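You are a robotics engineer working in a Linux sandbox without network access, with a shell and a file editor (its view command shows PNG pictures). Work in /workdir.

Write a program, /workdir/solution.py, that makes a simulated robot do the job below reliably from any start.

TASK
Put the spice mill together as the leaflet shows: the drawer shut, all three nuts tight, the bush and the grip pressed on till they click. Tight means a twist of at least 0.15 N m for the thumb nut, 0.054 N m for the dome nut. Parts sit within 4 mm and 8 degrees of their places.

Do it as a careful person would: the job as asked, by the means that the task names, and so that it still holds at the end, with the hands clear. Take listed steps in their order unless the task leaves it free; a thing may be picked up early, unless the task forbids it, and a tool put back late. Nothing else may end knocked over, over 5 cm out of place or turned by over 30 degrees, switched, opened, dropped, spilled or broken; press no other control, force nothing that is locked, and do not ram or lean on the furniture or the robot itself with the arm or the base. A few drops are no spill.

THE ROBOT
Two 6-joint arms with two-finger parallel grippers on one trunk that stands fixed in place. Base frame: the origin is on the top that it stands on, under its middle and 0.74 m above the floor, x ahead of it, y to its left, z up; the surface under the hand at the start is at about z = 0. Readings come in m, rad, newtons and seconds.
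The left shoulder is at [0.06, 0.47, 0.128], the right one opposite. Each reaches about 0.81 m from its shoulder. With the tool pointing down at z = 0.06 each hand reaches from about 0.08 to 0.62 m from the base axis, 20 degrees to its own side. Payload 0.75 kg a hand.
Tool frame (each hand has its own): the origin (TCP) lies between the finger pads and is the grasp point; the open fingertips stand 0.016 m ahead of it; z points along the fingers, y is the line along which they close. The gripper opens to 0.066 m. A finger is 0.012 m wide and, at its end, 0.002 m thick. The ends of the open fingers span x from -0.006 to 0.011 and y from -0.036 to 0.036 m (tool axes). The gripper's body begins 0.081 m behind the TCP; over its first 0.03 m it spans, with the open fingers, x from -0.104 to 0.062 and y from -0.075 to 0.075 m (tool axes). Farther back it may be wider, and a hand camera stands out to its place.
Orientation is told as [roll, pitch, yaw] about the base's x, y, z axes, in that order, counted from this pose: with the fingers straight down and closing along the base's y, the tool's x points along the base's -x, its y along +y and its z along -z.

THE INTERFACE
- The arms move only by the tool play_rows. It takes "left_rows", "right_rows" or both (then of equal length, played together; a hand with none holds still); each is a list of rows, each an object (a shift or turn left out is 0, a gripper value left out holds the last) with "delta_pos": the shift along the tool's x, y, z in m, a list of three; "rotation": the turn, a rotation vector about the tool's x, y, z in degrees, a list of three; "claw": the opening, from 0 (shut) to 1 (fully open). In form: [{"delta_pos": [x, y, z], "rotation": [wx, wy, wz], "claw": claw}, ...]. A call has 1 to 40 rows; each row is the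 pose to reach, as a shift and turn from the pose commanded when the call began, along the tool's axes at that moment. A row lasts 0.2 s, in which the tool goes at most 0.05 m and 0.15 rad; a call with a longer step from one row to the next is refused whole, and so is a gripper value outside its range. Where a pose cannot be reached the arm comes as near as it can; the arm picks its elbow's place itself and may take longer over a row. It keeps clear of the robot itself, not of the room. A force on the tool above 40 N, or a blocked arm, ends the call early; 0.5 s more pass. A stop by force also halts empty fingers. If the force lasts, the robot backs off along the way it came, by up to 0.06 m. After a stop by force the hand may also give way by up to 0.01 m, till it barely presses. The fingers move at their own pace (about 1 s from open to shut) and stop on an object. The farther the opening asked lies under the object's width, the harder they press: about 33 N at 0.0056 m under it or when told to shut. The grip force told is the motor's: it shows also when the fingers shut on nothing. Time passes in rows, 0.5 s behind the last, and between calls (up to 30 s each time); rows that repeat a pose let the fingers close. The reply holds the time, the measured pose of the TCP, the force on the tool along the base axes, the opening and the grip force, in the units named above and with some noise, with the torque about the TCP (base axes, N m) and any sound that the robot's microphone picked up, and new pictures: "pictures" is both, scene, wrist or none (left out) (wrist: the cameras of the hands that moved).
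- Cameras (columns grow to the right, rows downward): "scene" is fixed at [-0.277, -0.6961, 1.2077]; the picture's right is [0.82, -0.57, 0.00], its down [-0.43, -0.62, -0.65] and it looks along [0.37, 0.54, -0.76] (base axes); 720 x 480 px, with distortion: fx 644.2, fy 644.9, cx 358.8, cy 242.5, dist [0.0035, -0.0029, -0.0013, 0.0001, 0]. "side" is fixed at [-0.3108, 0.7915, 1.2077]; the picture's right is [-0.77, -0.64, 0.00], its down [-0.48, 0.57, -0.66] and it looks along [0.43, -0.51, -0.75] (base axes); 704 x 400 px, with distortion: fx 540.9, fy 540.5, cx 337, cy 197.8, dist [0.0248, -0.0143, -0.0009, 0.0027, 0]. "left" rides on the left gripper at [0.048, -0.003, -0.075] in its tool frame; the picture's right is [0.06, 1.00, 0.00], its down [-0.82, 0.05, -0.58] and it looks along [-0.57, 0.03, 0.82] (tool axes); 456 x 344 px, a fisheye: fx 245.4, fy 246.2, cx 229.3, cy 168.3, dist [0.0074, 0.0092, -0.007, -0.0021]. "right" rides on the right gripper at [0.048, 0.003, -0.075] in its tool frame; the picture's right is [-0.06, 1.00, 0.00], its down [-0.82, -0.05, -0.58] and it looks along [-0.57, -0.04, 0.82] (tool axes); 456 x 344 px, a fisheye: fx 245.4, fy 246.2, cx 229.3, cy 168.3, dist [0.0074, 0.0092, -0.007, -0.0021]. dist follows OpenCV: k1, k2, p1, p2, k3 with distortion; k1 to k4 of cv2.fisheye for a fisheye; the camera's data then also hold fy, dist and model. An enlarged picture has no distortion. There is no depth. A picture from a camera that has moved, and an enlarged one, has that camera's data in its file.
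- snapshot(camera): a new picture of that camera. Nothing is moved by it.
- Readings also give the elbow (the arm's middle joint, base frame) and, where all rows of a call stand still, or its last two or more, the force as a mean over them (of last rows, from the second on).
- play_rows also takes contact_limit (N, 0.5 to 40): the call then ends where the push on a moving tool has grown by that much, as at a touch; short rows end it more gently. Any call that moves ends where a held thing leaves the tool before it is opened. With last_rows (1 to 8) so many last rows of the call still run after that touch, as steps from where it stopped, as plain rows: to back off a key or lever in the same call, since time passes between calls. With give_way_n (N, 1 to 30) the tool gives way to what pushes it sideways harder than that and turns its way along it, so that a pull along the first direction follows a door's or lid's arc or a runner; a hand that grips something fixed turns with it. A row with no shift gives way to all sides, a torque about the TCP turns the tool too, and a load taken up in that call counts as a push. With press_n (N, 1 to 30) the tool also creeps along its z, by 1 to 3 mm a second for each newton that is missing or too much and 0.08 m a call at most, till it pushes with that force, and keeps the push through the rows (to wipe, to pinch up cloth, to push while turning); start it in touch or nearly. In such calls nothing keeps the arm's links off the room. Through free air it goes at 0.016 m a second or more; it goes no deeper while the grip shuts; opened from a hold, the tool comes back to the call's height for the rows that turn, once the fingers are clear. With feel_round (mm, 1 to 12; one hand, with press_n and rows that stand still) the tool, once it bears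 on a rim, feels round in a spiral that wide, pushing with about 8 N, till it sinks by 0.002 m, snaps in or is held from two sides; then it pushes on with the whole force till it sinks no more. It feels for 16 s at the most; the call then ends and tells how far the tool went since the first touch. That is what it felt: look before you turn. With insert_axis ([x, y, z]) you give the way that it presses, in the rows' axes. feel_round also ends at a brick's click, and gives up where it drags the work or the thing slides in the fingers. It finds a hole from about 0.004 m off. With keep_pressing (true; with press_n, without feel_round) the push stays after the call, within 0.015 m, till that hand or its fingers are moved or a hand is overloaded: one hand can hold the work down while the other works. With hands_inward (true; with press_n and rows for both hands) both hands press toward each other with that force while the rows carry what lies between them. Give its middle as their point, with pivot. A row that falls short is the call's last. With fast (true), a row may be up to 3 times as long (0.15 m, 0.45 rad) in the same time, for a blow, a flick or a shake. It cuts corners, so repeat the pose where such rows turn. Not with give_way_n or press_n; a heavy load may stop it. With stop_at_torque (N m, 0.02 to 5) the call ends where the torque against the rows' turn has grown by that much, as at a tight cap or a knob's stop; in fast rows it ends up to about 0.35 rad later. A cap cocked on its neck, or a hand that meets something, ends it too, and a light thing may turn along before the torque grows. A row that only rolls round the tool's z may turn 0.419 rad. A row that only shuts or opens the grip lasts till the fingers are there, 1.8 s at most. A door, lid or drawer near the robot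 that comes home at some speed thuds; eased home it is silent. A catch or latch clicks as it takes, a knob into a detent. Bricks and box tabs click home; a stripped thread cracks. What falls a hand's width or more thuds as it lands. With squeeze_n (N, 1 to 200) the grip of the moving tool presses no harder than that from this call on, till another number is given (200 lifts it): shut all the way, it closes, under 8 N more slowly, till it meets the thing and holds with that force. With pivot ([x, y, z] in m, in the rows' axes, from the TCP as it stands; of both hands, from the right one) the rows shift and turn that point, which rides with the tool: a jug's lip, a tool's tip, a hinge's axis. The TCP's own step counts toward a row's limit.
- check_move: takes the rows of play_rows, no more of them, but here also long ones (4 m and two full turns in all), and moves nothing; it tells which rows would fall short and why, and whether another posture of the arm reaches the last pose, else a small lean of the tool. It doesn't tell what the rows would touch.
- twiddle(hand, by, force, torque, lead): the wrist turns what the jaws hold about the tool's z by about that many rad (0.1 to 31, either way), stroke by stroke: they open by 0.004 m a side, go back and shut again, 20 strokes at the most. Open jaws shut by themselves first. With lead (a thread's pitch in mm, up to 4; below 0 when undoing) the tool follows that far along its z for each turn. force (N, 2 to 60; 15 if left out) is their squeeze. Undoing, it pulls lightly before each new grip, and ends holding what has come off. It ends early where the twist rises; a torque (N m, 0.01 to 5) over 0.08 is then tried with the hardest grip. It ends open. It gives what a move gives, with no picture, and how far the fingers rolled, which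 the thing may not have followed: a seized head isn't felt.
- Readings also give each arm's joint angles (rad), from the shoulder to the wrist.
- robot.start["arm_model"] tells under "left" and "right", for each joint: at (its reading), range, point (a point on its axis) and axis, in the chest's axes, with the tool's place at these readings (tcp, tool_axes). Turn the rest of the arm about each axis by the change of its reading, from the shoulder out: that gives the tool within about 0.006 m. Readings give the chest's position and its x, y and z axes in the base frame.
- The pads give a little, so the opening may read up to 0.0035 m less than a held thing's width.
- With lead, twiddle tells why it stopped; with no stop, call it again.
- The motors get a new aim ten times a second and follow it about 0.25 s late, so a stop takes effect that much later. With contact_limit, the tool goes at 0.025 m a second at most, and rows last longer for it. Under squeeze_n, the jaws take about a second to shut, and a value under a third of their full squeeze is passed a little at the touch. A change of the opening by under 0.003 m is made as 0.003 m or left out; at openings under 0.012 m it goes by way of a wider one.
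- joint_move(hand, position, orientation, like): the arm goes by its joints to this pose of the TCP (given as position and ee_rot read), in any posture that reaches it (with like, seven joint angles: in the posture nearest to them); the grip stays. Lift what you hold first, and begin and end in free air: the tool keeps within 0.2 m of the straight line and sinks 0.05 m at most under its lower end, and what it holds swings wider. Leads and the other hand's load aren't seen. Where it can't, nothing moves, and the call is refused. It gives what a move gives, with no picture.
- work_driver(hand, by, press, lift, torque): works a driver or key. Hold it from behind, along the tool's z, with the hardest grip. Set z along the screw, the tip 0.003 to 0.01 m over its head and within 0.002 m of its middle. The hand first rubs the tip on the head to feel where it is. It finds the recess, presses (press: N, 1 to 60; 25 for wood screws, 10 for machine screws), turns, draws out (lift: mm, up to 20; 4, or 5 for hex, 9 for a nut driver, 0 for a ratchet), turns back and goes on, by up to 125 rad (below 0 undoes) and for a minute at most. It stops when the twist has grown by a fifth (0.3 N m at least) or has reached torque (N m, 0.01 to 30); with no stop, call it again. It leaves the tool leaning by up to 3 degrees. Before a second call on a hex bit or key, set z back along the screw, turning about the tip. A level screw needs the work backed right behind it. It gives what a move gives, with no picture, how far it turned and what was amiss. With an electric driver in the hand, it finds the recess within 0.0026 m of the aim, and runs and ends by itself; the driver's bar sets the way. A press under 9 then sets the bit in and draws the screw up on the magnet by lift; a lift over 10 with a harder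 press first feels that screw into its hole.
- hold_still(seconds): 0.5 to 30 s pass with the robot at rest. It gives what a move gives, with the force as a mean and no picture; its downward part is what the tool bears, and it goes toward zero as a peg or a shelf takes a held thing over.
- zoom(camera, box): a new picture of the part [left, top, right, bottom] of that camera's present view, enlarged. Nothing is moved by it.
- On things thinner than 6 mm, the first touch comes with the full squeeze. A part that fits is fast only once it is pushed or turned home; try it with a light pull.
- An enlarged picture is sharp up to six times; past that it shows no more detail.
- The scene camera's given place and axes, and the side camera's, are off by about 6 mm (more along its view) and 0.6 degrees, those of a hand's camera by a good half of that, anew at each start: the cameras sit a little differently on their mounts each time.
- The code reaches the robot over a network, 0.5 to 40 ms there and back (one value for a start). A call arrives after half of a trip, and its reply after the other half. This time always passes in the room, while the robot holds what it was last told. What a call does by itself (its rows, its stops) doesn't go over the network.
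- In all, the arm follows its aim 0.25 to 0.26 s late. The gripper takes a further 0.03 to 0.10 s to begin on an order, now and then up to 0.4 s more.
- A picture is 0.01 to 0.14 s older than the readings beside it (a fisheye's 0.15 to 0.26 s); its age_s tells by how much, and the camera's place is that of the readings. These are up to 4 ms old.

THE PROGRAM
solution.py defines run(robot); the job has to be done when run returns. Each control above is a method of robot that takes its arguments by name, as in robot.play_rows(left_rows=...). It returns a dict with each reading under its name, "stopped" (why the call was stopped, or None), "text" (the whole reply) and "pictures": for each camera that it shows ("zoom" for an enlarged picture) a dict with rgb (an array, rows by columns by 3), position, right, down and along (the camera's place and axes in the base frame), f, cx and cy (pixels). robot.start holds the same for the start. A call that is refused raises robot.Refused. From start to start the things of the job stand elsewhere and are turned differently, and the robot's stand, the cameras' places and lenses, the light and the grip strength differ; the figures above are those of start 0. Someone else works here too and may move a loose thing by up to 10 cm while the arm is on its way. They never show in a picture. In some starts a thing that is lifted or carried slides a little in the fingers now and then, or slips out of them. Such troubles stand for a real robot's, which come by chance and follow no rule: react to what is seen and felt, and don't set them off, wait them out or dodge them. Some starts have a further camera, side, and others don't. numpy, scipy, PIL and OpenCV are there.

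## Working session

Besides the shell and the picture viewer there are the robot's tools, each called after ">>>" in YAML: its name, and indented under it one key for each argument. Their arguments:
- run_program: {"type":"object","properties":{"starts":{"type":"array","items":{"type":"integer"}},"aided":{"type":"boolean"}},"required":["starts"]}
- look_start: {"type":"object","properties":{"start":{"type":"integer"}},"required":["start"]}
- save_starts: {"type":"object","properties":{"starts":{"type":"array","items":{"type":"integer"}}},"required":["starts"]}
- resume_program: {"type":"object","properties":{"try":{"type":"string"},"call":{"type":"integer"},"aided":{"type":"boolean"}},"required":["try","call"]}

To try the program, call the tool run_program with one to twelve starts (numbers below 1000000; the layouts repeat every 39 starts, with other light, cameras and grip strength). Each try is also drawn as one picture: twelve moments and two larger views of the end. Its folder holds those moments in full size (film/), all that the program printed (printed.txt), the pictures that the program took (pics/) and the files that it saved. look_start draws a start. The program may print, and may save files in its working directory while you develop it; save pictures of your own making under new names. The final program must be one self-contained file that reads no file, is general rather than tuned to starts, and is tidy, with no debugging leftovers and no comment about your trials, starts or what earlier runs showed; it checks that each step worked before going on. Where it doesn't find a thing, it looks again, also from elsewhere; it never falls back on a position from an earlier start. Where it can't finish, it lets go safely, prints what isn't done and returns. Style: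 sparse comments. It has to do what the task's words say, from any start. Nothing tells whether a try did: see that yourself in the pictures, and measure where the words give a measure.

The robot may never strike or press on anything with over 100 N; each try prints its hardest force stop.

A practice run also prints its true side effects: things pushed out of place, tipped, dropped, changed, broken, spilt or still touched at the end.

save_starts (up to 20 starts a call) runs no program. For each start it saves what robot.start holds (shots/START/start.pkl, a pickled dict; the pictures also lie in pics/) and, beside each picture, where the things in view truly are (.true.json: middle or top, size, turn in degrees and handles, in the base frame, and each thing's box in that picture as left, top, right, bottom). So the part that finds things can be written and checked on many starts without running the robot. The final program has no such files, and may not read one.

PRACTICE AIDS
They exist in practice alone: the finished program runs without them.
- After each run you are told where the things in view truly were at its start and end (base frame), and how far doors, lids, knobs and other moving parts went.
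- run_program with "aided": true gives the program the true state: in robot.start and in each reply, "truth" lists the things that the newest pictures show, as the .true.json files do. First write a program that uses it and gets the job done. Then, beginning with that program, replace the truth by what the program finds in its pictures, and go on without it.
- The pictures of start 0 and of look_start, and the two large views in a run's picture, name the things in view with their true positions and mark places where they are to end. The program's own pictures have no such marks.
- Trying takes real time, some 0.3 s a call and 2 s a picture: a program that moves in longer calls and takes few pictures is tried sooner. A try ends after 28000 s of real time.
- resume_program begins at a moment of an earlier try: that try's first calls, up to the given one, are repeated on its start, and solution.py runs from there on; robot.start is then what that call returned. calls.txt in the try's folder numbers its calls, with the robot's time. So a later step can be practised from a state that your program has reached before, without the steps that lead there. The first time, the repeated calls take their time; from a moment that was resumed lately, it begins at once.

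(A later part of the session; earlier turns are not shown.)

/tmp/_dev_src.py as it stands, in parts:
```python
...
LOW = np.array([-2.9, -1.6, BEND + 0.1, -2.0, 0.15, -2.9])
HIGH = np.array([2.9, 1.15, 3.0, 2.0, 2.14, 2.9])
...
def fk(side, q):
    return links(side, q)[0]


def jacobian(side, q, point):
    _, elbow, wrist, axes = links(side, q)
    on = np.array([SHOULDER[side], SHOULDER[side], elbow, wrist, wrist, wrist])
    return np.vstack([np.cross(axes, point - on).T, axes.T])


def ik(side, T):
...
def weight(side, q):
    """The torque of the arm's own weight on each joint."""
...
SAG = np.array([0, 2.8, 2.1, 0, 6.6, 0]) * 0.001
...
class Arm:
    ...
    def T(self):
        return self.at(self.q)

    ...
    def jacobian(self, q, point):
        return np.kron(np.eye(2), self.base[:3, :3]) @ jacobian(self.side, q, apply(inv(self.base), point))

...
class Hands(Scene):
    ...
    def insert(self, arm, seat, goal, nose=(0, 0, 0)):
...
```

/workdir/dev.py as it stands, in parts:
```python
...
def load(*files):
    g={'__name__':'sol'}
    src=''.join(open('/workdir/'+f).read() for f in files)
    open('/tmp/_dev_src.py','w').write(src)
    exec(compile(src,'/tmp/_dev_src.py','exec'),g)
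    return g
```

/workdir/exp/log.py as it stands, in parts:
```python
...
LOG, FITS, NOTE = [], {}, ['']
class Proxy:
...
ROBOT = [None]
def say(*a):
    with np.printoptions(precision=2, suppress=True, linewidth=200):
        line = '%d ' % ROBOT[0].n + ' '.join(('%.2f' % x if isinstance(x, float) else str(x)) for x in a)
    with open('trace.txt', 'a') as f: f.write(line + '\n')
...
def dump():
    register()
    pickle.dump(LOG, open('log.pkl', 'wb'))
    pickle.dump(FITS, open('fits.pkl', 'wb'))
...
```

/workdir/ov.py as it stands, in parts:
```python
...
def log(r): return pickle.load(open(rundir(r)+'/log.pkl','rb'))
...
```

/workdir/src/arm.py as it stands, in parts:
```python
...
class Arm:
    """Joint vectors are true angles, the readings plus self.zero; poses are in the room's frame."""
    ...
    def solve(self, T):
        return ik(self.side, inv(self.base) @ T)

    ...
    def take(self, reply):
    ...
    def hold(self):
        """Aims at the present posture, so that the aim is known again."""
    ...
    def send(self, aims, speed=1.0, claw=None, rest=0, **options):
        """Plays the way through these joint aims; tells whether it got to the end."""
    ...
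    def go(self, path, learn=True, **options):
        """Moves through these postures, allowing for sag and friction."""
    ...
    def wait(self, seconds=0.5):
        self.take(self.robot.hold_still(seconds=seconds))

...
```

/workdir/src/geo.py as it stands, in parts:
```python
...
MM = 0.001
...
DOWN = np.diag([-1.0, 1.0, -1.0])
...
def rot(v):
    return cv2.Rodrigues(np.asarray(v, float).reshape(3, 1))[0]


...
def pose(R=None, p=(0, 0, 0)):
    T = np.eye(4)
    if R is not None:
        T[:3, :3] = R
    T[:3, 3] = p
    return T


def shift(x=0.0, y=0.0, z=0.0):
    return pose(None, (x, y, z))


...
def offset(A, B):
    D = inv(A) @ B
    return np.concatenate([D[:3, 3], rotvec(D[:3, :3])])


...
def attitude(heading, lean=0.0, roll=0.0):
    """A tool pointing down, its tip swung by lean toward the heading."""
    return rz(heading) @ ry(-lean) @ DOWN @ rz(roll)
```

```bash
cd /workdir && cat > /tmp/a.py <<'EOF'
import sys; sys.path.insert(0,'/workdir')
from ov import *
A=log('011_start35')
for l in A:
    if l['tag']=='call' and l['n'] in (63,64): print(l['text'][:900]); 
L=[l for l in A if l['tag']=='move' and l['side']=='left']
f=lambda v,w=5:' '.join('%*.1f'%(w,x) for x in v)
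X=[];Y=[]
for l in L:
    q=l['read'];J=jacobian('left',q,fk('left',q)[:3,3]);tau=J.T@np.r_[l['f'],l['tq']]
    gap=(l['sent']-l['read']+SAG*weight('left',q))*1000
    X.append(gap);Y.append(tau)
    if 58<=l['n']<=68 or 133<=l['n']<=145: print(l['n'],f(gap),'|',f(tau*10))
X=np.array(X);Y=np.array(Y)
print([ (round(np.corrcoef(X[:,j],Y[:,j])[0,1],2), round(np.polyfit(Y[:,j],X[:,j],1)[0],1)) for j in range(6)])
EOF
python3 /tmp/a.py; cat exp/e4.py | cut -c1-200
```

```text
t: 76.6
left_position: [0.1671, 0.3232, 0.0285]
left_ee_rot: [-0.007, -0.368, 0.174]
left_contact_force: [-0.7, -0.2, 1.0]
left_torque: [0.07, 0.05, 0.04]
left_opening: 0.0321
left_gripper_force: 0.1
left_joint angles: [1.346, -0.349, 0.0, 2.721, -0.517, 0.812, 1.885]
left_elbow: [0.05, 0.515, 0.4299]
right_position: [0.2529, -0.462, 0.2705]
right_ee_rot: [0.04, 0.035, 0.035]
right_contact_force: [-1.3, -0.2, -1.5]
right_torque: [-0.05, -0.04, 0.01]
right_opening: 0.0659
right_gripper_force: 0.0
right_joint angles: [0.002, -0.513, 0.0, 1.911, 0.038, 1.78, -0.026]
right_elbow: [-0.0349, -0.4699, 0.4188]
left joints allow a turn about the tool's z of: [2.269, -0.175]
chest position: [-0.0001, 0.0001, 0.1278]
chest axes: [[1.0, 0.0, 0.0], [0.0, 1.0, 0.0], [0.0, 0.0, 1.0]]
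t: 77.3
left_position: [0.1686, 0.3231, 0.0285]
left_ee_rot: [-0.012, -0.365, 0.185]
left_contact_force: [1.5, -2.2, -1.6]
left_torque: [0.03, -0.06, 0.02]
left_opening: 0.0321
left_gripper_force: 0.0
left_joint angles: [1.333, -0.351, 0.0, 2.721, -0.515, 0.806, 1.881]
left_elbow: [0.0489, 0.5158, 0.4301]
right_position: [0.253, -0.462, 0.2705]
right_ee_rot: [0.04, 0.035, 0.035]
right_contact_force: [0.0, 0.6, -1.3]
right_torque: [0.04, -0.03, 0.03]
right_opening: 0.0659
right_gripper_force: 0.0
right_joint angles: [0.002, -0.513, 0.0, 1.911, 0.038, 1.78, -0.026]
right_elbow: [-0.0349, -0.4699, 0.4188]
left joints allow a turn about the tool's z of: [2.269, -0.175]
chest position: [-0.0001, 0.0001, 0.1278]
chest axes: [[1.0, 0.0, 0.0], [0.0, 1.0, 0.0], [0.0, 0.0, 1.0]]
58  -4.5   6.7   5.9  -4.8  -9.5   7.0 |   0.3  -3.5  -5.9  -1.2   0.3  -0.2
59   0.5   7.3   4.1  -6.1  -1.6   8.9 |   1.0  -1.7  -2.6   1.2   0.2   0.4
60   6.1   5.0   3.6  -6.4   9.7   9.2 |  -1.0  -2.2  -1.0   0.1   0.8   0.5
61   6.4  -8.6   3.9  -4.6   1.2   5.6 |   0.0   0.2  -2.4  -0.8  -2.0  -0.2
62   2.7  -7.0   3.1  -5.8  -4.7   7.0 |   2.1   0.2  -5.6  -0.2  -3.1  -0.1
63  -8.9   3.0   3.2  -2.5  -7.0   0.4 |   0.8  -0.9  -1.5   0.9   0.4   0.1
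64   2.0  -9.3   3.9  -4.8  -2.0   7.9 |  -0.0   0.4  -6.4  -2.0  -3.9   0.1
65   4.2  -9.3   3.0   4.3   5.1  -4.7 |   1.5  -0.9  -8.8  -2.1  -5.7  -0.4
66   2.5  -7.2   2.0   0.2   3.8  -5.1 |   1.2   0.5  -5.0  -1.2  -5.1  -0.1
67  -1.9   4.4   0.9   2.2  -0.4  -5.9 |   0.2  -1.9  -1.6  -0.3   1.8  -0.1
68  -2.6   1.3   1.5   7.5  -0.5  -6.5 |  -0.6  -0.3   1.7  -0.1   2.1  -0.1
133   3.9 -13.7   4.4   7.5  -3.1  -0.7 |  -2.8   9.0  -8.3   0.5 -10.7   0.2
134   3.1   9.7   3.3   3.0  -2.9   0.1 |   2.0   0.2   3.1   0.5   2.2  -0.2
135   3.6  11.0   2.9   0.4  -1.8   3.1 |   2.2  -1.1   2.1   0.7   2.7   0.1
136   2.2   9.6   4.8   5.1   1.3   1.3 |  -1.3   3.2   3.0  -1.5  -0.5  -0.0
137   2.2 -17.1   5.2  10.4   1.9  -2.4 |  -8.2   7.9  -7.2  -2.3  -8.9   0.3
138   1.4 -16.7   3.6   9.4   2.5   2.6 |  -5.3   9.1  -6.8  -1.5 -10.3   0.0
139   0.1 -15.3   2.1   9.4   2.8   5.0 |  -5.4   7.5  -8.1  -0.8  -9.2   0.4
140  -2.6 -15.2   2.0   6.8  -2.7   6.0 |  -1.3   8.2  -6.1   0.8  -9.2   0.2
141  -3.9  12.5   2.4   8.4   0.3   4.0 |   0.8   2.2   3.4  -0.9   1.4   0.0
142  -2.8   7.7   2.8   7.2   2.6   1.1 |   5.5  -2.1   5.7   0.3   3.7  -0.0
143  -3.0 -14.0   0.9   9.8   2.9  -1.4 |  -3.2   6.8  -8.8   0.3 -10.5  -0.5
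144  -2.4  14.0   1.9   9.6  -0.4   0.7 |   2.4   2.7   1.5   0.3  -0.0   0.1
145  -3.6  10.8   6.4  10.0  -0.4   0.2 |   4.3   1.0   0.5   0.8  -1.3  -0.2
[(np.float64(-0.75), np.float64(-11.1)), (np.float64(-0.55), np.float64(-8.0)), (np.float64(-0.63), np.float64(-4.3)), (np.float64(-0.42), np.float64(-11.8)), (np.float64(-0.22), np.float64(-1.9)), (np.float64(-0.18), np.float64(-26.5))]
def run(robot):
    L, R = Hand(robot, 'left'), Hand(robot, 'right')
    def note(h,tag): 
        LOG.append({'tag':tag,'side':h.side,'T':h.T.copy(),'cmd':h.cmd.copy(),'t':h.r['t'],'f':h.f,'tq':h.tq,'opening':h.opening})
    for h in (L,R):
        h.joint(pose(tool_R(0),[0.3,SHOULDER[h.side][1]*0.9,0.16]))
        for claw in (1,0.6,0.3,0.0):
            h.rows([h.cmd]*2,claw=claw); h.take(robot.hold_still(seconds=0.5))
            rec(h,robot.snapshot(camera=h.side)['pictures'][h.side],'fsnap')
            rec(h,robot.zoom(camera=h.side,box=[120,60,340,280])['pictures']['zoom'],'fzoom')
        h.rows([h.cmd]*2,claw=1)
    # the right camera looks at the left gripper
    P=np.array([0.3,0.1,0.25])
    R.joint(cam_look('right',np.array([0.3,-0.17,0.27]),P+[0,0,0.03]))
    for yaw in (0,-0.78,-1.57,-2.3):
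        L.joint(pose(tool_R(yaw),P)); L.take(robot.hold_still(seconds=0.5))
        pic=robot.snapshot(camera='right')['pictures']['right']
        rec(L,pic,'osnap'); rec(L,zoom_at(robot,'right',pic,P+[0,0,0.04],0.085),'ozoom')
    R.joint(pose(tool_R(0),[0.3,-0.45,0.25]))
    for h,T in ((L,pose(tool_R(-1.0),[0.33,0.03,0.19])),(R,pose(tool_R(0.5),[0.3,-0.3,0.06]))):
        h.joint(T); note(h,'init')
        q0=ik(h.side,T)
        for i in range(6):
            h.take(robot.hold_still(seconds=1)); note(h,'hold')
        sg=np.array([1,-1,-1,1,1,1])
        for k in list(range(1,9))+list(range(7,-9,-1))+list(range(-7,1)):
            h.rows([fk(h.side,q0+sg*k*0.003)]); note(h,'ramp')
        for k in (4,0,-4,0,2,0,1,0):
            h.rows([fk(h.side,q0+sg*k*0.005)]); note(h,'step')
            for i in range(3):
                h.take(robot.hold_still(seconds=0.5)); note(h,'stephold')
        for k in (3,0,-3,0,1,0,-1,0):
            q=q0+sg*k*0.003
            h.rows([fk(h.side,q+sg*a*0.012) for a in (1,1,-0.8,-0.8,0.6,0.6,-0.45,-0.45,0.3,0.3,-0.15,-0.15,0)]); note(h,'dither')
        h.joint(pose(tool_R(0),[0.3,SHOULDER[h.side][1],0.25]))
    dump()
```

```bash
cd /workdir && cat > /tmp/a.py <<'EOF'
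import sys; sys.path.insert(0,'/workdir')
from ov import *
f=lambda v,w=5:' '.join('%*.1f'%(w,x) for x in v)
L=pickle.load(open('runs/009_start0/log.pkl','rb'))
LOW[:]=-4;HIGH[:]=4
for side in ('right',):
    R=[l for l in L if l['side']==side and l['tag'] in('init','ramp','step','stephold')]
    q0=ik(side,R[0]['cmd']); 
    for i,l in enumerate(R[:50]):
        if l['tag']=='ramp' and 18<i<24: continue
        print(l['tag'][:6].ljust(6),f((ik(side,l['cmd'])-q0)[:1]*1000),'|',f((ik(side,l['T'])-ik(side,R[0]['T']))*1000*[1,-1,-1,1,1,1]))
EOF
python3 /tmp/a.py
```

```text
init     0.0 |   0.0  -0.0  -0.0   0.0   0.0   0.0
ramp     3.0 |   4.8  -4.7  -2.1   0.6  -2.9  -0.6
ramp     6.0 |   8.2  -4.7  -1.8   4.9   2.1   0.4
ramp     9.0 |  11.3  -5.1   2.4   4.9   5.8   3.5
ramp    12.0 |  18.2  -5.4   3.6   5.2   6.6  19.2
ramp    15.0 |  19.0  -3.7   2.7  14.8   6.4  15.7
ramp    18.0 |  23.7  -5.0   8.7  14.5   9.1  20.6
ramp    21.0 |  26.7  -1.6  13.1  14.5  16.8  25.7
ramp    24.0 |  29.6   2.4  12.0  14.8  14.6  27.4
ramp    21.0 |  29.7   2.2  12.7  14.8  15.1  27.5
ramp    18.0 |  26.8   1.8  14.3  14.3  13.4  24.9
ramp    15.0 |  26.1   2.4  13.6  13.9  11.3  24.4
ramp    12.0 |  21.4   2.2  11.1  10.4   9.1  19.6
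ramp     9.0 |  15.5   2.6   8.2  10.4   6.6  15.7
ramp     6.0 |  12.9   1.5   5.9   5.0  -0.2   8.1
ramp     3.0 |   6.0  -1.5   5.0   5.6  -0.0   1.8
ramp     0.0 |   6.6  -2.8   2.5  -2.5  -1.0   8.1
ramp    -3.0 |   5.0  -6.9  -0.7  -1.9  -3.4  -2.0
ramp    -6.0 |  -0.5  -8.4  -4.7  -1.6  -5.9  -7.7
ramp   -24.0 | -16.6 -20.8 -25.1 -18.0 -26.5 -21.1
ramp   -21.0 | -16.7 -21.1 -26.0 -18.1 -27.7 -21.1
ramp   -18.0 | -13.2 -21.4 -25.4 -19.6 -20.2 -16.8
ramp   -15.0 |  -8.0 -22.3 -24.3 -17.8 -17.1 -13.7
ramp   -12.0 |  -7.1 -21.7 -17.5 -14.0 -10.0 -14.1
ramp    -9.0 |  -3.4 -20.8 -18.2 -13.8 -11.6  -2.5
ramp    -6.0 |   0.9 -21.6 -15.1 -13.7 -10.2   1.7
ramp    -3.0 |   1.4 -21.4  -9.4  -5.5  -7.1  -2.6
ramp     0.0 |   4.4 -21.1  -8.5  -5.4  -5.9   0.4
step    20.0 |  25.0  -2.2   8.6  12.9  10.0  19.8
stepho  20.0 |  25.6  -1.2   8.7  15.2   9.7  19.1
stepho  20.0 |  25.5  -1.9  10.3  15.1  10.7  19.1
stepho  20.0 |  25.8  -2.1  11.3  15.1  11.5  19.4
step     0.0 |  15.4  -4.9   3.0  -2.4  -1.7   8.7
stepho   0.0 |  15.5  -5.7   1.1  -2.4  -4.3   8.9
stepho   0.0 |  15.3  -6.8   1.7  -2.1  -3.0   7.5
stepho   0.0 |  15.2  -6.6   1.0  -2.1  -3.4   7.4
step   -20.0 |  -9.3 -26.4 -17.8 -17.4 -21.8 -14.1
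stepho -20.0 |  -9.7 -26.5 -19.0 -17.5 -23.1 -14.5
stepho -20.0 |  -9.7 -26.6 -19.8 -17.5 -23.9 -14.6
stepho -20.0 | -10.0 -26.6 -20.1 -17.5 -24.3 -14.8
step     0.0 |   8.0 -25.0  -8.9  -8.3  -5.8   4.7
stepho   0.0 |   9.2 -24.9  -5.6  -8.7  -5.4   6.1
stepho   0.0 |   8.9 -24.4  -5.3  -7.6  -5.8   5.2
stepho   0.0 |   8.8 -24.6  -4.2  -7.6  -4.9   5.1
step    10.0 |  16.5 -11.9   2.2   5.3   7.9  11.5
```

```bash
cd /workdir && cat > exp/e6.py <<'EOF'


def run(robot):
    ROBOT[0] = robot = Proxy(robot)
    arm = Arm(robot, 'right'); arm.hold()
    f = lambda v, w=5: ' '.join('%*.1f' % (w, x) for x in v)
    T0 = pose(attitude(0.9, 0.2), [0.3, -0.15, 0.26])
    def series(tag, n, d, mode='rows', rows=1, **k):
        arm.go([arm.solve(shift(z=0.03) @ T0)]); arm.go([arm.solve(T0)], rest=3)
        C0, A0, q0 = fk(arm.side, arm.sent), arm.T, arm.q
        out = []
        for i in range(n):
            C = shift(*np.array(d) * MM * (i + 1)) @ C0
            q = ik(arm.side, C)
            if mode == 'rows':
                arm.send([q], rest=rows - 1, **k)
            elif mode == 'joint':
                arm.sent = q
                arm.take(robot.joint_move(hand=arm.side, position=C[:3, 3].tolist(), orientation=Rotation.from_matrix(C[:3, :3] @ DOWN.T).as_euler('xyz').tolist(), like=np.insert(q, 2, 0).tolist()))
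            else:
                arm.wait(0.7)
            out.append(np.r_[(arm.T[:3, 3] - A0[:3, 3]) / MM - np.array(d) * (i + 1), (arm.read - q) * 1000])
        out = np.array(out)
        say(tag, 'sd of steps', f(np.diff(out, axis=0).std(0)), 'sd', f(out.std(0)))
        LOG.append(dict(tag=tag, out=out))
    series('still', 12, (0, 0, 0), 'wait')
    series('zero', 20, (0, 0, 0))
    series('zero4', 20, (0, 0, 0), rows=4)
    series('z0.05', 30, (0, 0, -0.05))
    series('z0.5', 30, (0, 0, -0.5))
    series('z2', 20, (0, 0, -2))
    series('x0.2', 30, (0.2, 0, 0))
    series('z0.5 rest', 20, (0, 0, -0.5), rows=4)
    series('joint0', 12, (0, 0, 0), 'joint')
    series('joint0.5', 30, (0, 0, -0.5), 'joint')
    series('limit0.5', 20, (0, 0, -0.5), contact_limit=30)
    dump()
EOF
./build.sh src/geo.py src/vis.py src/arm.py src/room.py src/parts.py src/scene.py exp/log.py exp/e6.py
```

```text
(no output)
```

>>> run_program:
  starts: [35]
  aided: true

```text
start 35: the program ran to its end; ended at 230 s after 267 calls; force stops 0; side effects: none; picture: runs/012_start35/film.png
truly, at the start (base frame, m): mill drawer middle [0.216, 0.336, 0.021], turned -79.0 degrees; grinding spindle middle [0.052, 0.226, 0.01], turned -103.0 degrees; grinding ring middle [0.296, 0.453, 0.01], turned -26.0 degrees; brass hopper middle [0.342, 0.198, 0.018], turned -180.0 degrees; mill bridge middle [0.126, 0.606, 0.006], turned -165.0 degrees; spacer middle [0.333, -0.121, 0.006], turned 78.0 degrees; notched collar middle [0.196, -0.017, 0.005], turned -142.0 degrees; mill crank middle [0.25, -0.109, 0.012], turned -157.0 degrees; thumb nut middle [0.084, -0.037, 0.007], turned 41.0 degrees; thumb nut middle [0.364, -0.177, 0.007], turned 149.0 degrees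; nylon bush middle [0.344, 0.05, 0.009], turned -5.0 degrees; dome nut middle [0.29, -0.306, 0.01], turned -165.0 degrees; crank grip middle [0.386, -0.08, 0.013], turned 64.0 degrees; leaflet middle [0.525, 0.265, 0.133], turned -98.0 degrees; spindle block middle [0.345, 0.35, 0.011], turned -90.0 degrees; cumin jar middle [0.615, -0.52, 0.046], turned -58.0 degrees
truly, at the end (base frame, m): mill drawer middle [0.216, 0.336, 0.021], turned -79.0 degrees; grinding spindle middle [0.052, 0.226, 0.01], turned -103.0 degrees; grinding ring middle [0.296, 0.453, 0.01], turned -26.0 degrees; brass hopper middle [0.342, 0.198, 0.018], turned -180.0 degrees; mill bridge middle [0.126, 0.606, 0.006], turned -165.0 degrees; spacer middle [0.333, -0.121, 0.006], turned 78.0 degrees; notched collar middle [0.196, -0.017, 0.005], turned -142.0 degrees; mill crank middle [0.25, -0.109, 0.012], turned -157.0 degrees; thumb nut middle [0.084, -0.037, 0.007], turned 41.0 degrees; thumb nut middle [0.364, -0.177, 0.007], turned 149.0 degrees; nylon bush middle [0.344, 0.05, 0.009], turned -5.0 degrees; dome nut middle [0.29, -0.306, 0.01], turned -165.0 degrees; crank grip middle [0.386, -0.08, 0.013], turned 64.0 degrees; leaflet middle [0.525, 0.265, 0.133], turned -98.0 degrees; spindle block middle [0.345, 0.35, 0.011], turned -90.0 degrees
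```

```bash
cd /workdir && cat runs/012_start35/trace.txt; python3 - <<'EOF'
from ov import *
f=lambda v,w=4:' '.join('%*.1f'%(w,x) for x in v)
for l in log('012_start35'):
    if l['tag'] in ('zero','z0.05','z0.5','joint0.5'):
        print(l['tag'])
        for j in (0,1,2,3,6,7,8): print('  ','xyz012345'[j],f(l['out'][:30,j]))
EOF
```

```text
15 still sd of steps   0.1   0.0   0.1   0.1   0.2   0.3   0.0   0.3   0.2 sd   0.3   0.1   0.3   0.3   1.4   0.8   0.0   0.4   0.2
37 zero sd of steps   0.0   0.1   0.1   0.2   0.3   0.4   0.3   0.4   0.2 sd   0.1   0.4   0.2   0.4   1.6   1.6   0.4   0.8   0.3
59 zero4 sd of steps   0.1   0.0   0.1   0.1   0.4   0.5   0.3   0.6   0.1 sd   0.1   0.4   0.3   0.3   2.2   1.9   0.3   1.2   0.2
91 z0.05 sd of steps   0.1   0.1   0.0   0.2   0.2   0.3   0.2   0.3   0.3 sd   0.2   0.5   0.8   0.3   2.2   0.6   0.6   0.7   0.6
123 z0.5 sd of steps   0.1   0.1   0.5   0.2   0.3   1.6   0.2   1.4   0.2 sd   0.1   0.2   0.6   0.3   0.6   1.3   0.6   1.0   0.2
145 z2 sd of steps   0.3   0.3   0.6   0.5   0.8   2.2   0.2   1.4   0.7 sd   0.2   0.7   0.4   1.0   1.2   1.6   0.4   1.1   1.5
177 x0.2 sd of steps   0.3   0.2   0.1   1.0   0.3   0.4   0.2   0.4   1.0 sd   0.4   1.0   0.9   1.2   4.5   2.8   0.2   0.6   1.5
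199 z0.5 rest sd of steps   0.2   0.2   0.5   0.5   0.4   1.9   0.5   1.8   0.6 sd   0.4   0.2   0.8   1.3   1.3   1.6   0.7   1.3   0.8
213 joint0 sd of steps   0.1   0.0   0.0   0.1   0.3   0.4   0.2   0.5   0.3 sd   0.2   0.1   0.1   0.3   0.6   1.1   0.2   0.7   0.2
245 joint0.5 sd of steps   0.1   0.2   0.6   0.3   0.4   2.0   0.2   1.6   0.3 sd   0.1   0.3   0.6   0.3   1.3   1.6   0.2   1.2   0.4
267 limit0.5 sd of steps   0.1   0.2   0.5   0.2   0.4   1.5   0.1   1.3   0.6 sd   0.2   0.2   0.7   0.4   0.8   1.4   0.1   1.1   1.1
zero
   x  0.0  0.0  0.0 -0.0 -0.1 -0.1 -0.1  0.0  0.0 -0.0 -0.0 -0.0 -0.1 -0.1 -0.1 -0.1 -0.1 -0.1 -0.1 -0.2
   y  0.0 -0.1 -0.2 -0.3 -0.4 -0.4 -0.5 -0.7 -0.7 -0.8 -0.8 -0.9 -1.0 -1.0 -1.1 -1.1 -1.2 -1.2 -1.2 -1.2
   z  0.0  0.0  0.0 -0.0  0.0  0.0  0.1  0.0  0.0  0.0  0.1  0.1  0.1  0.2  0.2  0.2  0.3  0.3  0.4  0.5
   0  6.0  5.8  5.7  5.6  5.6  5.6  5.5  5.1  5.1  4.9  4.9  4.8  4.9  4.9  4.7  4.7  4.6  4.6  5.2  5.3
   3  0.6  0.6  0.5  0.5  0.5  0.5  0.5  0.4  0.4  0.4  0.4  0.3  0.3  0.3  0.3  0.3  0.3  0.3 -0.9 -0.9
   4  7.1  7.2  7.3  6.9  6.7  6.7  6.9  5.8  5.8  5.7  5.5  5.6  5.7  5.8  5.3  5.3  5.5  5.2  5.4  4.0
   5  1.8  1.7  1.6  1.5  1.5  1.5  1.5  1.2  1.2  1.1  1.1  1.0  1.0  1.0  1.0  1.0  0.9  0.9  1.3  2.1
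z0.05
   x -0.0 -0.0 -0.0  0.0 -0.1 -0.1  0.1  0.1  0.1  0.1  0.1  0.1  0.1  0.1  0.1  0.1 -0.2 -0.2 -0.2 -0.3 -0.3 -0.3 -0.3 -0.3 -0.3 -0.3 -0.3 -0.3 -0.3 -0.3
   y -0.1 -0.2 -0.3 -0.4 -0.5 -0.5 -0.7 -0.8 -0.8 -0.9 -1.0 -1.0 -1.1 -1.1 -1.2 -1.2 -1.4 -1.4 -1.5 -1.5 -1.6 -1.6 -1.6 -1.7 -1.7 -1.8 -1.8 -1.8 -1.6 -1.6
   z  0.0  0.1  0.1  0.2  0.2  0.3  0.2  0.3  0.3  0.5  0.6  0.6  0.8  0.8  0.9  1.0  1.2  1.3  1.4  1.4  1.6  1.6  1.8  1.8  1.9  2.0  2.1  2.2  2.3  2.4
   0  3.7  3.5  3.4  3.3  3.3  3.3  2.7  3.1  3.1  3.0  2.9  2.9  2.8  2.8  2.6  2.6  2.8  2.8  2.7  2.9  2.8  2.8  2.8  2.6  2.6  2.5  2.5  2.5  2.8  2.6
   3  4.2  4.2  4.2  4.2  4.2  4.2  4.1  2.8  2.8  2.8  2.7  2.8  2.7  2.7  2.7  2.7  2.7  2.7  2.7  2.7  2.7  2.7  2.7  2.7  2.7  2.7  2.7  2.7  2.7  3.0
   4  4.8  5.0  5.3  4.9  4.9  4.6  4.7  5.0  5.1  4.4  4.7  4.6  4.5  4.7  4.9  5.2  5.9  6.2  6.3  6.5  6.9  6.0  5.7  5.9  5.8  6.0  6.3  6.2  6.4  6.5
   5  0.1 -0.0 -0.1 -0.2 -0.2 -0.2 -0.6 -0.2 -0.2 -0.3 -0.4 -0.4 -0.5 -0.5 -0.6 -0.6  0.9  0.9  0.8  1.0  0.9  0.9  0.9  0.8  0.8  0.7  0.7  0.7  0.9  0.7
z0.5
   x -0.3 -0.4 -0.1 -0.2 -0.1 -0.1 -0.2 -0.3 -0.3 -0.2 -0.0  0.0  0.1 -0.0  0.0  0.0 -0.2 -0.1 -0.2 -0.2 -0.2 -0.2  0.1  0.2  0.1 -0.2 -0.2 -0.2 -0.2 -0.1
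   y -0.3 -0.3 -0.3 -0.4 -0.3 -0.4 -0.5 -0.3 -0.4 -0.3 -0.1 -0.1 -0.0 -0.1  0.1  0.1 -0.3 -0.2 -0.2 -0.4 -0.4 -0.1 -0.1 -0.0 -0.1 -0.3 -0.4 -0.3 -0.4 -0.3
   z -0.4  0.1  0.1  0.1  0.6  0.2  0.6  0.6  1.1  1.5  1.1  1.5  1.0  1.5  1.4  1.9  0.8  1.2  1.6  1.0  1.4  1.3  1.3  1.6  2.0  0.8  1.3  1.3  1.8  2.1
   0 -3.2 -3.0 -3.5 -3.5 -3.5 -3.6 -3.6 -3.1 -3.3 -3.3 -3.4 -2.8 -2.9 -2.8 -2.6 -2.6 -2.8 -2.8 -2.6 -2.9 -2.9 -2.5 -3.0 -3.0 -3.0 -2.8 -2.9 -2.8 -2.9 -2.9
   3  6.0  6.0  6.0  6.0  6.0  5.9  6.0  6.0  6.0  6.0  5.9  4.7  4.7  4.7  4.7  4.7  4.8  4.7  4.8  4.7  4.7  4.8  4.7  4.7  4.7  4.8  4.8  4.8  4.8  4.7
   4 12.2 13.7 14.2 14.0 14.5 13.1 14.5 12.8 14.1 14.9 12.6 14.0 11.9 13.3 11.2 12.9 12.6 12.9 14.5 12.6 14.1 12.8 12.5 11.6 13.2 11.2 12.9 12.7 14.0 13.3
   5 -1.0 -0.9 -1.3 -1.3 -1.3 -1.4 -1.4 -1.1 -1.2 -1.3 -1.3 -0.9 -0.9 -0.9 -0.7 -0.7 -0.9 -0.9 -0.8 -1.0 -1.0 -0.7 -1.1 -1.1 -1.1 -1.0 -1.1 -1.0 -1.1 -1.1
joint0.5
   x -0.0  0.2  0.2  0.1  0.4  0.4  0.0  0.0  0.1  0.2  0.3 -0.0  0.2  0.1  0.1  0.2  0.3  0.3  0.1  0.1  0.1  0.0  0.0  0.1  0.1  0.0 -0.2  0.0 -0.1 -0.1
   y -0.0 -0.1 -0.1 -0.2 -0.4 -0.5 -0.5 -0.6 -0.4 -0.2 -0.1 -0.7 -0.5 -0.5 -0.6 -0.5 -0.5 -0.5 -0.6 -0.7 -0.8 -0.9 -0.9 -0.8 -0.8 -0.9 -1.0 -1.2 -1.1 -1.1
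   z  0.3 -0.3  0.2  0.6  0.1  0.6 -0.1  0.4  0.4  0.9  1.3 -0.9 -0.4  0.1  0.6  0.6  1.1  1.5  0.6  1.1  0.7  1.2  1.6  0.6  0.8  1.1  1.1  1.2  1.1  1.3
   0  3.9  3.4  3.4  3.5  2.7  2.5  3.2  3.1  3.2  3.3  3.2  3.2  3.2  3.3  3.2  3.2  2.7  2.7  2.9  2.8  2.8  2.8  2.8  2.8  2.8  2.8  3.1  2.4  2.7  2.7
   3 -1.9 -2.0 -2.0 -2.0 -2.1 -2.1 -2.0 -2.0 -2.0 -2.0 -2.1 -2.6 -2.7 -2.6 -2.7 -2.7 -2.1 -2.1 -2.1 -2.1 -2.4 -2.4 -2.4 -2.4 -2.4 -2.4 -2.4 -2.5 -2.4 -2.4
   4 13.0 11.1 12.4 14.1 12.2 14.0 10.5 11.8 11.2 12.7 11.8  9.5  9.2 10.3 11.6 11.6 11.6 12.7 10.4 12.2  9.9 11.7 13.3 10.2 10.8 11.9 12.0 11.6 11.2 12.0
   5 -2.0 -2.4 -2.4 -2.3 -2.9 -1.6 -1.1 -1.2 -1.2 -1.1 -1.2 -1.1 -1.1 -1.0 -1.1 -1.2 -1.5 -1.5 -1.4 -1.5 -1.4 -1.4 -1.4 -1.4 -1.4 -1.4 -1.3 -1.7 -1.5 -1.5
```

```bash
cd /workdir && python3 - <<'EOF'
s=open('exp/e6.py').read()
s=s.replace("C = shift(*np.array(d) * MM * (i + 1)) @ C0","C = C0 @ pose(rot(np.array(d) * 0.001 * (i + 1)))")
s=s.replace("out.append(np.r_[(arm.T[:3, 3] - A0[:3, 3]) / MM - np.array(d) * (i + 1), (arm.read - q) * 1000])","out.append(np.r_[offset(A0, arm.T) * 1000, (arm.read - q) * 1000])")
a=s.index("    series('still'"); b=s.index("    dump()")
s=s[:a]+"""    series('rz', 30, (0, 0, 1.5))
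    series('rx', 30, (1.5, 0, 0))
    series('ry', 30, (0, 1.5, 0))
    series('jz', 30, (0, 0, 1.5), 'joint')
    series('jx', 30, (1.5, 0, 0), 'joint')
    series('jy', 30, (0, 1.5, 0), 'joint')
"""+s[b:]
open('exp/e7.py','w').write(s)
EOF
./build.sh src/geo.py src/vis.py src/arm.py src/room.py src/parts.py src/scene.py exp/log.py exp/e7.py
```

```text
(no output)
```

>>> run_program:
  starts: [35]
  aided: true

```text
start 35: the program ran to its end; ended at 144 s after 193 calls; force stops 0; side effects: none; picture: runs/013_start35/film.png
truly, at the start (base frame, m): mill drawer middle [0.216, 0.336, 0.021], turned -79.0 degrees; grinding spindle middle [0.052, 0.226, 0.01], turned -103.0 degrees; grinding ring middle [0.296, 0.453, 0.01], turned -26.0 degrees; brass hopper middle [0.342, 0.198, 0.018], turned -180.0 degrees; mill bridge middle [0.126, 0.606, 0.006], turned -165.0 degrees; spacer middle [0.333, -0.121, 0.006], turned 78.0 degrees; notched collar middle [0.196, -0.017, 0.005], turned -142.0 degrees; mill crank middle [0.25, -0.109, 0.012], turned -157.0 degrees; thumb nut middle [0.084, -0.037, 0.007], turned 41.0 degrees; thumb nut middle [0.364, -0.177, 0.007], turned 149.0 degrees; nylon bush middle [0.344, 0.05, 0.009], turned -5.0 degrees; dome nut middle [0.29, -0.306, 0.01], turned -165.0 degrees; crank grip middle [0.386, -0.08, 0.013], turned 64.0 degrees; leaflet middle [0.525, 0.265, 0.133], turned -98.0 degrees; spindle block middle [0.345, 0.35, 0.011], turned -90.0 degrees; cumin jar middle [0.615, -0.52, 0.046], turned -58.0 degrees
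truly, at the end (base frame, m): mill drawer middle [0.216, 0.336, 0.021], turned -79.0 degrees; grinding spindle middle [0.052, 0.226, 0.01], turned -103.0 degrees; grinding ring middle [0.296, 0.453, 0.01], turned -26.0 degrees; brass hopper middle [0.342, 0.198, 0.018], turned -180.0 degrees; mill bridge middle [0.126, 0.606, 0.006], turned -165.0 degrees; spacer middle [0.333, -0.121, 0.006], turned 78.0 degrees; notched collar middle [0.196, -0.017, 0.005], turned -142.0 degrees; mill crank middle [0.25, -0.109, 0.012], turned -157.0 degrees; thumb nut middle [0.084, -0.037, 0.007], turned 41.0 degrees; thumb nut middle [0.364, -0.177, 0.007], turned 149.0 degrees; nylon bush middle [0.344, 0.05, 0.009], turned -5.0 degrees; dome nut middle [0.29, -0.306, 0.01], turned -165.0 degrees; crank grip middle [0.386, -0.08, 0.013], turned 64.0 degrees; leaflet middle [0.525, 0.265, 0.133], turned -98.0 degrees; spindle block middle [0.345, 0.35, 0.011], turned -90.0 degrees
```

```bash
cd /workdir && python3 - <<'EOF'
from ov import *
f=lambda v,w=3:' '.join('%*.0f'%(w,x) for x in v)
A=log('013_start35')
for l in A:
    if 'out' in l:
        j={'x':3,'y':4,'z':5}[l['tag'][1]]
        print(l['tag'],f(l['out'][:30,j]))
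print([l['text'] for l in A if l.get('name')=='joint_move'][5][:300])
EOF
```

```text
rz  -0   0   0   0   0   0   0   4   4   7   7   7   7   7  23  23  23  23  23  23  25  26  26  26  26  27  28  41  41  41
rx  -0  -0  -0  -0  -0  -0  -0  11  11  11  10  10  11  11  18  19  19  19  18  28  29  28  28  28  36  37  38  38  38  38
ry   0   0  -0  -0  -1   3   3   3   3   6   8   8  12  13  12  15  15  15  18  18  18  18  22  22  22  21  21  30  30  30
jz  -0  -0   5   6   6   6   7   7   7  13  13  13  13  24  24  24  24  24  32  32  32  32  31  31  39  39  39  39  39  39
jx   0  -0  -0  -0  -0  -0   7   7   7   7  16  16  16  16  16  23  23  23  23  23  31  32  31  31  31  31  42  42  42  42
jy  -2  -2  -2   4   4   3   3   3   8   8   7   9   9   9   8  16  15  15  15  15  15  19  20  19  27  27  27  27  26  26
t: 79.0
left_position: [0.3294, 0.2581, 0.2795]
left_ee_rot: [0.009, 0.007, -0.002]
left_contact_force: [-0.7, -0.3, -0.2]
left_torque: [0.0, -0.02, -0.03]
left_opening: 0.0659
left_gripper_force: 0.2
left_joint angles: [0.668, -0.035, 0.0, 1.44, -0.002, 1.749, 0.665]
left_elbow: [0.0989, 0.4399, 0.
```

```bash
cd /workdir && cat > /tmp/a.py <<'EOF'
import sys; sys.path.insert(0,'/workdir')
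from ov import *
f=lambda v,w=5:' '.join('%*.1f'%(w,x) for x in v)
def snap(side,q,dp,da):
    T=fk(side,q);e=Rotation.from_matrix(T[:3,:3]@DOWN.T).as_euler('xyz');p=T[:3,3]
    if da: e=np.round(e/da)*da
    if dp: p=np.round(p/dp)*dp
    return ik(side,pose(Rotation.from_euler('xyz',e).as_matrix()@DOWN,p))
L=[l for l in log('011_start35') if l['tag']=='move' and l['side']=='left' and (58<=l['n']<=68 or 76<=l['n']<=100 or 133<=l['n']<=151)]
for dp,da in ((0,0),(0,0.01),(0.0005,0.01),(0.001,0.01),(0.001,0.005),(0.002,0.01)):
    S=np.array([snap('left',l['sent'],dp,da) for l in L]);R=np.array([l['read'] for l in L])
    G=(S-R)*1000;dq=np.array([l['read']-l['before'] for l in L])*1000
    print(dp,da,'overshoot',f([np.mean(np.maximum(0,-(G[:,j]+SAG[j]*1000*np.array([weight('left',r)[j] for r in R]))*np.sign(dq[:,j]))[np.abs(dq[:,j])>1.5]) for j in range(6)]),' sd when moving +',f([G[dq[:,j]>1.5,j].std() for j in (0,2,3,4,5)]),' -',f([G[dq[:,j]<-1.5,j].std() for j in (0,3,4,5)]))
for l in L:
    if l['n']<=68 or l['n']>=133: print(l['n'],'gap',f((snap('left',l['sent'],0.001,0.01)-l['read'])*1000),'|dq',f((l['read']-l['before'])*1000))
EOF
python3 /tmp/a.py
```

```text
0 0 overshoot   0.3   0.0   0.0   1.5   0.5   2.1  sd when moving +   2.8   2.4   5.5   1.4   4.4  -   4.6   4.3   3.4   4.4
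0 0.01 overshoot   0.5   0.0   0.3   1.6   1.6   3.3  sd when moving +   3.5   3.4   6.3   1.7   5.5  -   4.7   5.8   5.6   6.9
0.0005 0.01 overshoot   0.5   0.0   0.3   1.5   1.6   3.1  sd when moving +   3.7   3.8   6.0   1.7   5.3  -   4.6   5.8   5.9   6.8
0.001 0.01 overshoot   0.6   0.0   0.3   1.6   1.5   3.2  sd when moving +   3.8   3.6   6.4   1.0   5.1  -   5.0   5.7   5.2   7.5
0.001 0.005 overshoot   0.6   0.0   0.2   1.7   0.7   2.3  sd when moving +   3.1   3.4   6.4   3.0   5.1  -   5.5   4.9   3.4   6.1
0.002 0.01 overshoot   0.3   0.2   0.9   1.7   1.8   3.2  sd when moving +   4.8   5.2   6.2   1.2   6.6  -   4.0   6.1   5.6   6.8
58 gap  -0.0   1.8   0.5  -8.7  -6.8  10.7 |dq  -5.5  84.5  49.1 -51.1 -121.5  69.8
59 gap  -0.2   6.9  -2.6  -2.3  -0.8   6.8 |dq  -4.9  18.2  10.1  -6.5 -33.8  19.4
60 gap   5.5  -3.7   2.0  -7.8   6.4   7.4 |dq  -3.1   2.3   0.5  -5.7  -0.4   8.4
61 gap   1.9  -9.9  -3.3  -0.1   2.7   2.8 |dq  11.1   1.1  -0.3  -1.8  15.5   3.6
62 gap   5.2 -10.9  -3.5  -4.0  -0.5   3.5 |dq   5.3  -5.7   0.9   1.1  -4.9 -11.7
63 gap  -7.8  -4.2   1.8  -8.0 -10.7   3.3 |dq  -0.9   5.1  -0.1  -3.3  -2.4  17.1
64 gap   6.2 -12.7   0.1  -7.7  -0.5  11.6 |dq -12.8  -0.7  -0.7   2.3  -5.9  -3.8
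65 gap   0.4 -14.1  -0.8   7.0  -0.0  -6.5 |dq   6.3  -3.0   0.9   0.6   0.5   6.7
66 gap  -5.1 -16.8  -2.5   7.1   2.6 -21.8 |dq   3.8  -3.0   1.0   4.4   5.0 -10.3
67 gap  -2.6  -1.6  -2.2   2.0  -2.4  -4.3 |dq   4.4  -0.0   1.0 -14.9  -4.0   8.4
68 gap   4.9   2.2  -7.1   5.0   8.1   5.3 |dq  -0.7   3.2  -0.6   1.4   0.1  -5.9
133 gap   2.4 -34.6   3.9  11.2  -4.1   0.9 |dq   1.2  -0.3  20.2   5.8 -23.2 -14.1
134 gap   3.4  -6.4  -4.7   2.6   4.7  -0.0 |dq   0.8  -0.5   1.2  -3.1  -3.1  -6.5
135 gap   4.5  -8.1  -5.1  -4.1   1.0   1.6 |dq  -0.5   0.6   0.4  -0.7  -2.3  -3.0
136 gap   5.3  -9.7  -1.6   1.4   1.8   1.2 |dq   1.3   1.4   0.4  -6.6  -3.1   6.1
137 gap   2.1 -34.9  -2.0   9.4   4.4  -5.5 |dq   0.0  -1.2   2.1  -0.3  -0.6   0.5
138 gap  -0.3 -39.2   4.6  11.2  -2.4   3.4 |dq   0.8  -3.7   2.5   4.3  -0.6  -8.3
139 gap   1.4 -30.7  -8.1   5.7   7.8   4.6 |dq  -0.1  -1.4   1.4   0.0  -0.3  -0.0
140 gap  -1.9 -31.6  -6.6   6.3   3.8   7.3 |dq  -0.5  -0.2   0.2   2.6   0.1   2.3
141 gap  -4.4  -5.3  -2.2   9.7   4.2   6.1 |dq  -2.5  -0.3  -0.5  -1.7  -3.0   2.1
142 gap  -2.5 -11.0  -3.6   3.4   4.8  -1.7 |dq  -1.1   6.9  -0.4   1.3   4.8   0.3
143 gap  -2.3 -28.1  -7.7  11.5   7.7  -2.1 |dq  -1.9  -6.8   2.0   0.9  -0.3  -3.3
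144 gap  -2.1  -5.6  -2.6   8.8  -1.3   2.6 |dq  -0.6   4.3  -1.1   0.2  -5.7  -9.1
145 gap  -2.3  -5.6  -1.0   8.5   5.3  -2.3 |dq   1.2   6.3   0.7  -0.5   0.0   0.5
146 gap   1.2   0.5  -8.2  -0.3   8.7  -0.5 |dq  -1.9   3.9   1.7   1.4  -0.7  -5.7
147 gap  -0.5  -5.7  -1.4   5.3   0.1   4.2 |dq  -0.7   3.7   0.7  -2.1   0.4  -1.2
148 gap  -0.8  -5.2  -0.9   6.0   2.0  -6.2 |dq  -0.3   0.2   5.0  -0.9  -8.7   0.1
149 gap   4.6  -0.7  -4.5   4.2   5.8  -3.3 |dq   2.2   1.7   7.6  -3.3  -9.2  -5.1
150 gap   5.7  -6.5  -3.9   2.3   1.0  -1.6 |dq   2.4   4.6  -0.5  -3.5  -3.1  -0.2
151 gap   7.2  -4.0  -3.4   4.2   7.8  -7.7 |dq   0.3   6.2   1.1  -1.2  -4.2  -4.7
```

```bash
cd /workdir && python3 - <<'EOF'
from ov import *
f=lambda v,w=3:' '.join('%*.0f'%(w,x) for x in v)
A=log('013_start35')
M=[l for l in A if l['tag']=='move']
i=0
for tag in ('rz','rx','ry'):
    S=M[i+1:i+32]; i+=32
    print(tag)
    for j in range(6):
        d=np.array([l['read'][j]-S[0]['read'][j] for l in S[1:]])*1000
        print('  q%d'%j,f(d),'  aim %.0f'%((S[-1]['sent'][j]-S[0]['sent'][j])*1000))
A=log('012_start35')
for l in A:
    if l['tag']=='x0.2': print(' '.join('%.1f'%x for x in l['out'][:,0]+0.2*np.arange(1,31)))
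    if l['tag']=='z0.5': print(' '.join('%.1f'%x for x in l['out'][:,2]-0.5*np.arange(1,31)))
EOF
```

```text
rz
  q0   0  -0  -0  -0  -0  -0  -0  -1  -1  -3  -3  -3  -3  -2  -2  -2  -2  -2  -2  -2  -2  -3  -3  -3  -3  -3  -3  -3  -3  -3   aim -0
  q1  -0  -1  -1  -1  -2  -2  -2  -2  -2  -3  -3  -3  -3  -3  -3  -4  -4  -4  -4  -5  -5  -6  -6  -6  -6  -6  -7  -7  -7  -7   aim -0
  q2   1   1   2   2   2   2   2   2   2   3   3   3   3   3   3   4   4   4   4   4   5   5   5   6   6   6   6   6   6   6   aim -0
  q3   0  -0  -0  -0  -0  -0  -0   0   0   2   2   2   2   2  -0  -0  -0  -0  -1  -1   1   2   2   2   2   2   1  -2  -2  -2   aim 0
  q4  -0  -0  -2  -2  -2  -2  -2  -2  -2  -4  -4  -4  -4  -4  -4  -4  -4  -4  -4  -3  -5  -6  -6  -6  -6  -6  -6  -6  -6  -6   aim 0
  q5   0  -0  -0  -0  -0  -0  -0   3   3   4   4   4   4   4  20  21  21  21  21  21  23  23  23  23  23  24  25  38  38  38   aim 45
rx
  q0   0   0   0   0   0   0   0   6   6   6   6   6   5   6  10  10  10  10  10  15  16  16  16  16  20  21  21  21  21  21   aim 25
  q1  -0  -1  -1  -1  -1  -2  -2  -2  -3  -3  -3  -3  -4  -4  -4  -4  -4  -4  -4  -5  -5  -5  -5  -5  -5  -5  -6  -6  -6  -6   aim 1
  q2   1   1   1   1   2   2   3   3   4   4   4   3   4   4   4   4   4   4   4   4   4   4   4   3   3   3   3   3   4   4   aim -1
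  q3   0   0   0   0   0   0   0 -12 -12 -12 -12 -12 -12 -12 -21 -21 -21 -21 -21 -32 -32 -32 -32 -32 -41 -42 -42 -42 -42 -42   aim -51
  q4  -1  -0  -0  -0  -0  -1  -1  -1  -2  -2  -2  -2  -2  -2  -1  -1  -1  -1  -1  -1  -0  -0  -0  -0   0   0   0   1   0   0   aim 2
  q5   0   0   0  -1  -1  -1  -1   5   4   4   4   4   4   4   8   8   8   8   8  21  21  21  21  21  25  25  25  25  25  25   aim 31
ry
  q0   0   0  -0  -0  -1  -2  -2  -2  -2  -3  -3  -3  -3  -3  -3  -3  -3  -3  -3  -3  -3  -3  -5  -5  -5  -5  -5  -5  -5  -5   aim -1
  q1  -0  -0  -1  -1  -2  -2  -2  -2  -2  -3  -3  -3  -2  -2  -2  -3  -3  -3  -3  -2  -2  -2   2   2   2   2   2   8   8   9   aim 31
  q2   0   0   1   2   2   2   2   2   2   2   2   1  -1  -2  -2  -3  -3  -3  -5  -6  -7  -8 -18 -19 -19 -19 -20 -27 -27 -28   aim -43
  q3   0   0  -0  -0   0   1   1   1   1   0   0   0   1   1   1   1   1   1   1   1   1   1   5   5   5   5   5   3   3   3   aim 1
  q4   0   0  -0  -0  -2   3   4   4   4   7   9  10  15  17  17  21  21  21  26  26  27  28  39  39  39  39  39  49  49  49   aim 57
  q5   0   0  -0  -0  -2  -2  -2  -2  -2  -2  -3  -3  -3  -3  -3  -3  -3  -3  -3  -3  -3  -3  -4  -4  -4  -4  -4  -4  -4  -4   aim -1
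-0.9 -0.9 -1.4 -1.9 -1.9 -2.8 -2.9 -3.4 -3.4 -3.5 -4.4 -4.5 -5.5 -5.5 -6.1 -6.1 -7.7 -7.8 -7.9 -9.0 -9.1 -9.7 -10.2 -10.4 -10.5 -12.2 -12.2 -12.7 -12.7 -12.9
0.0 -0.1 -0.1 0.8 0.8 0.8 0.8 0.8 1.3 1.3 1.3 1.3 2.5 2.5 2.6 2.6 2.6 2.7 2.6 2.7 2.8 3.8 3.8 3.8 3.9 4.0 4.2 4.3 4.3 4.4
```

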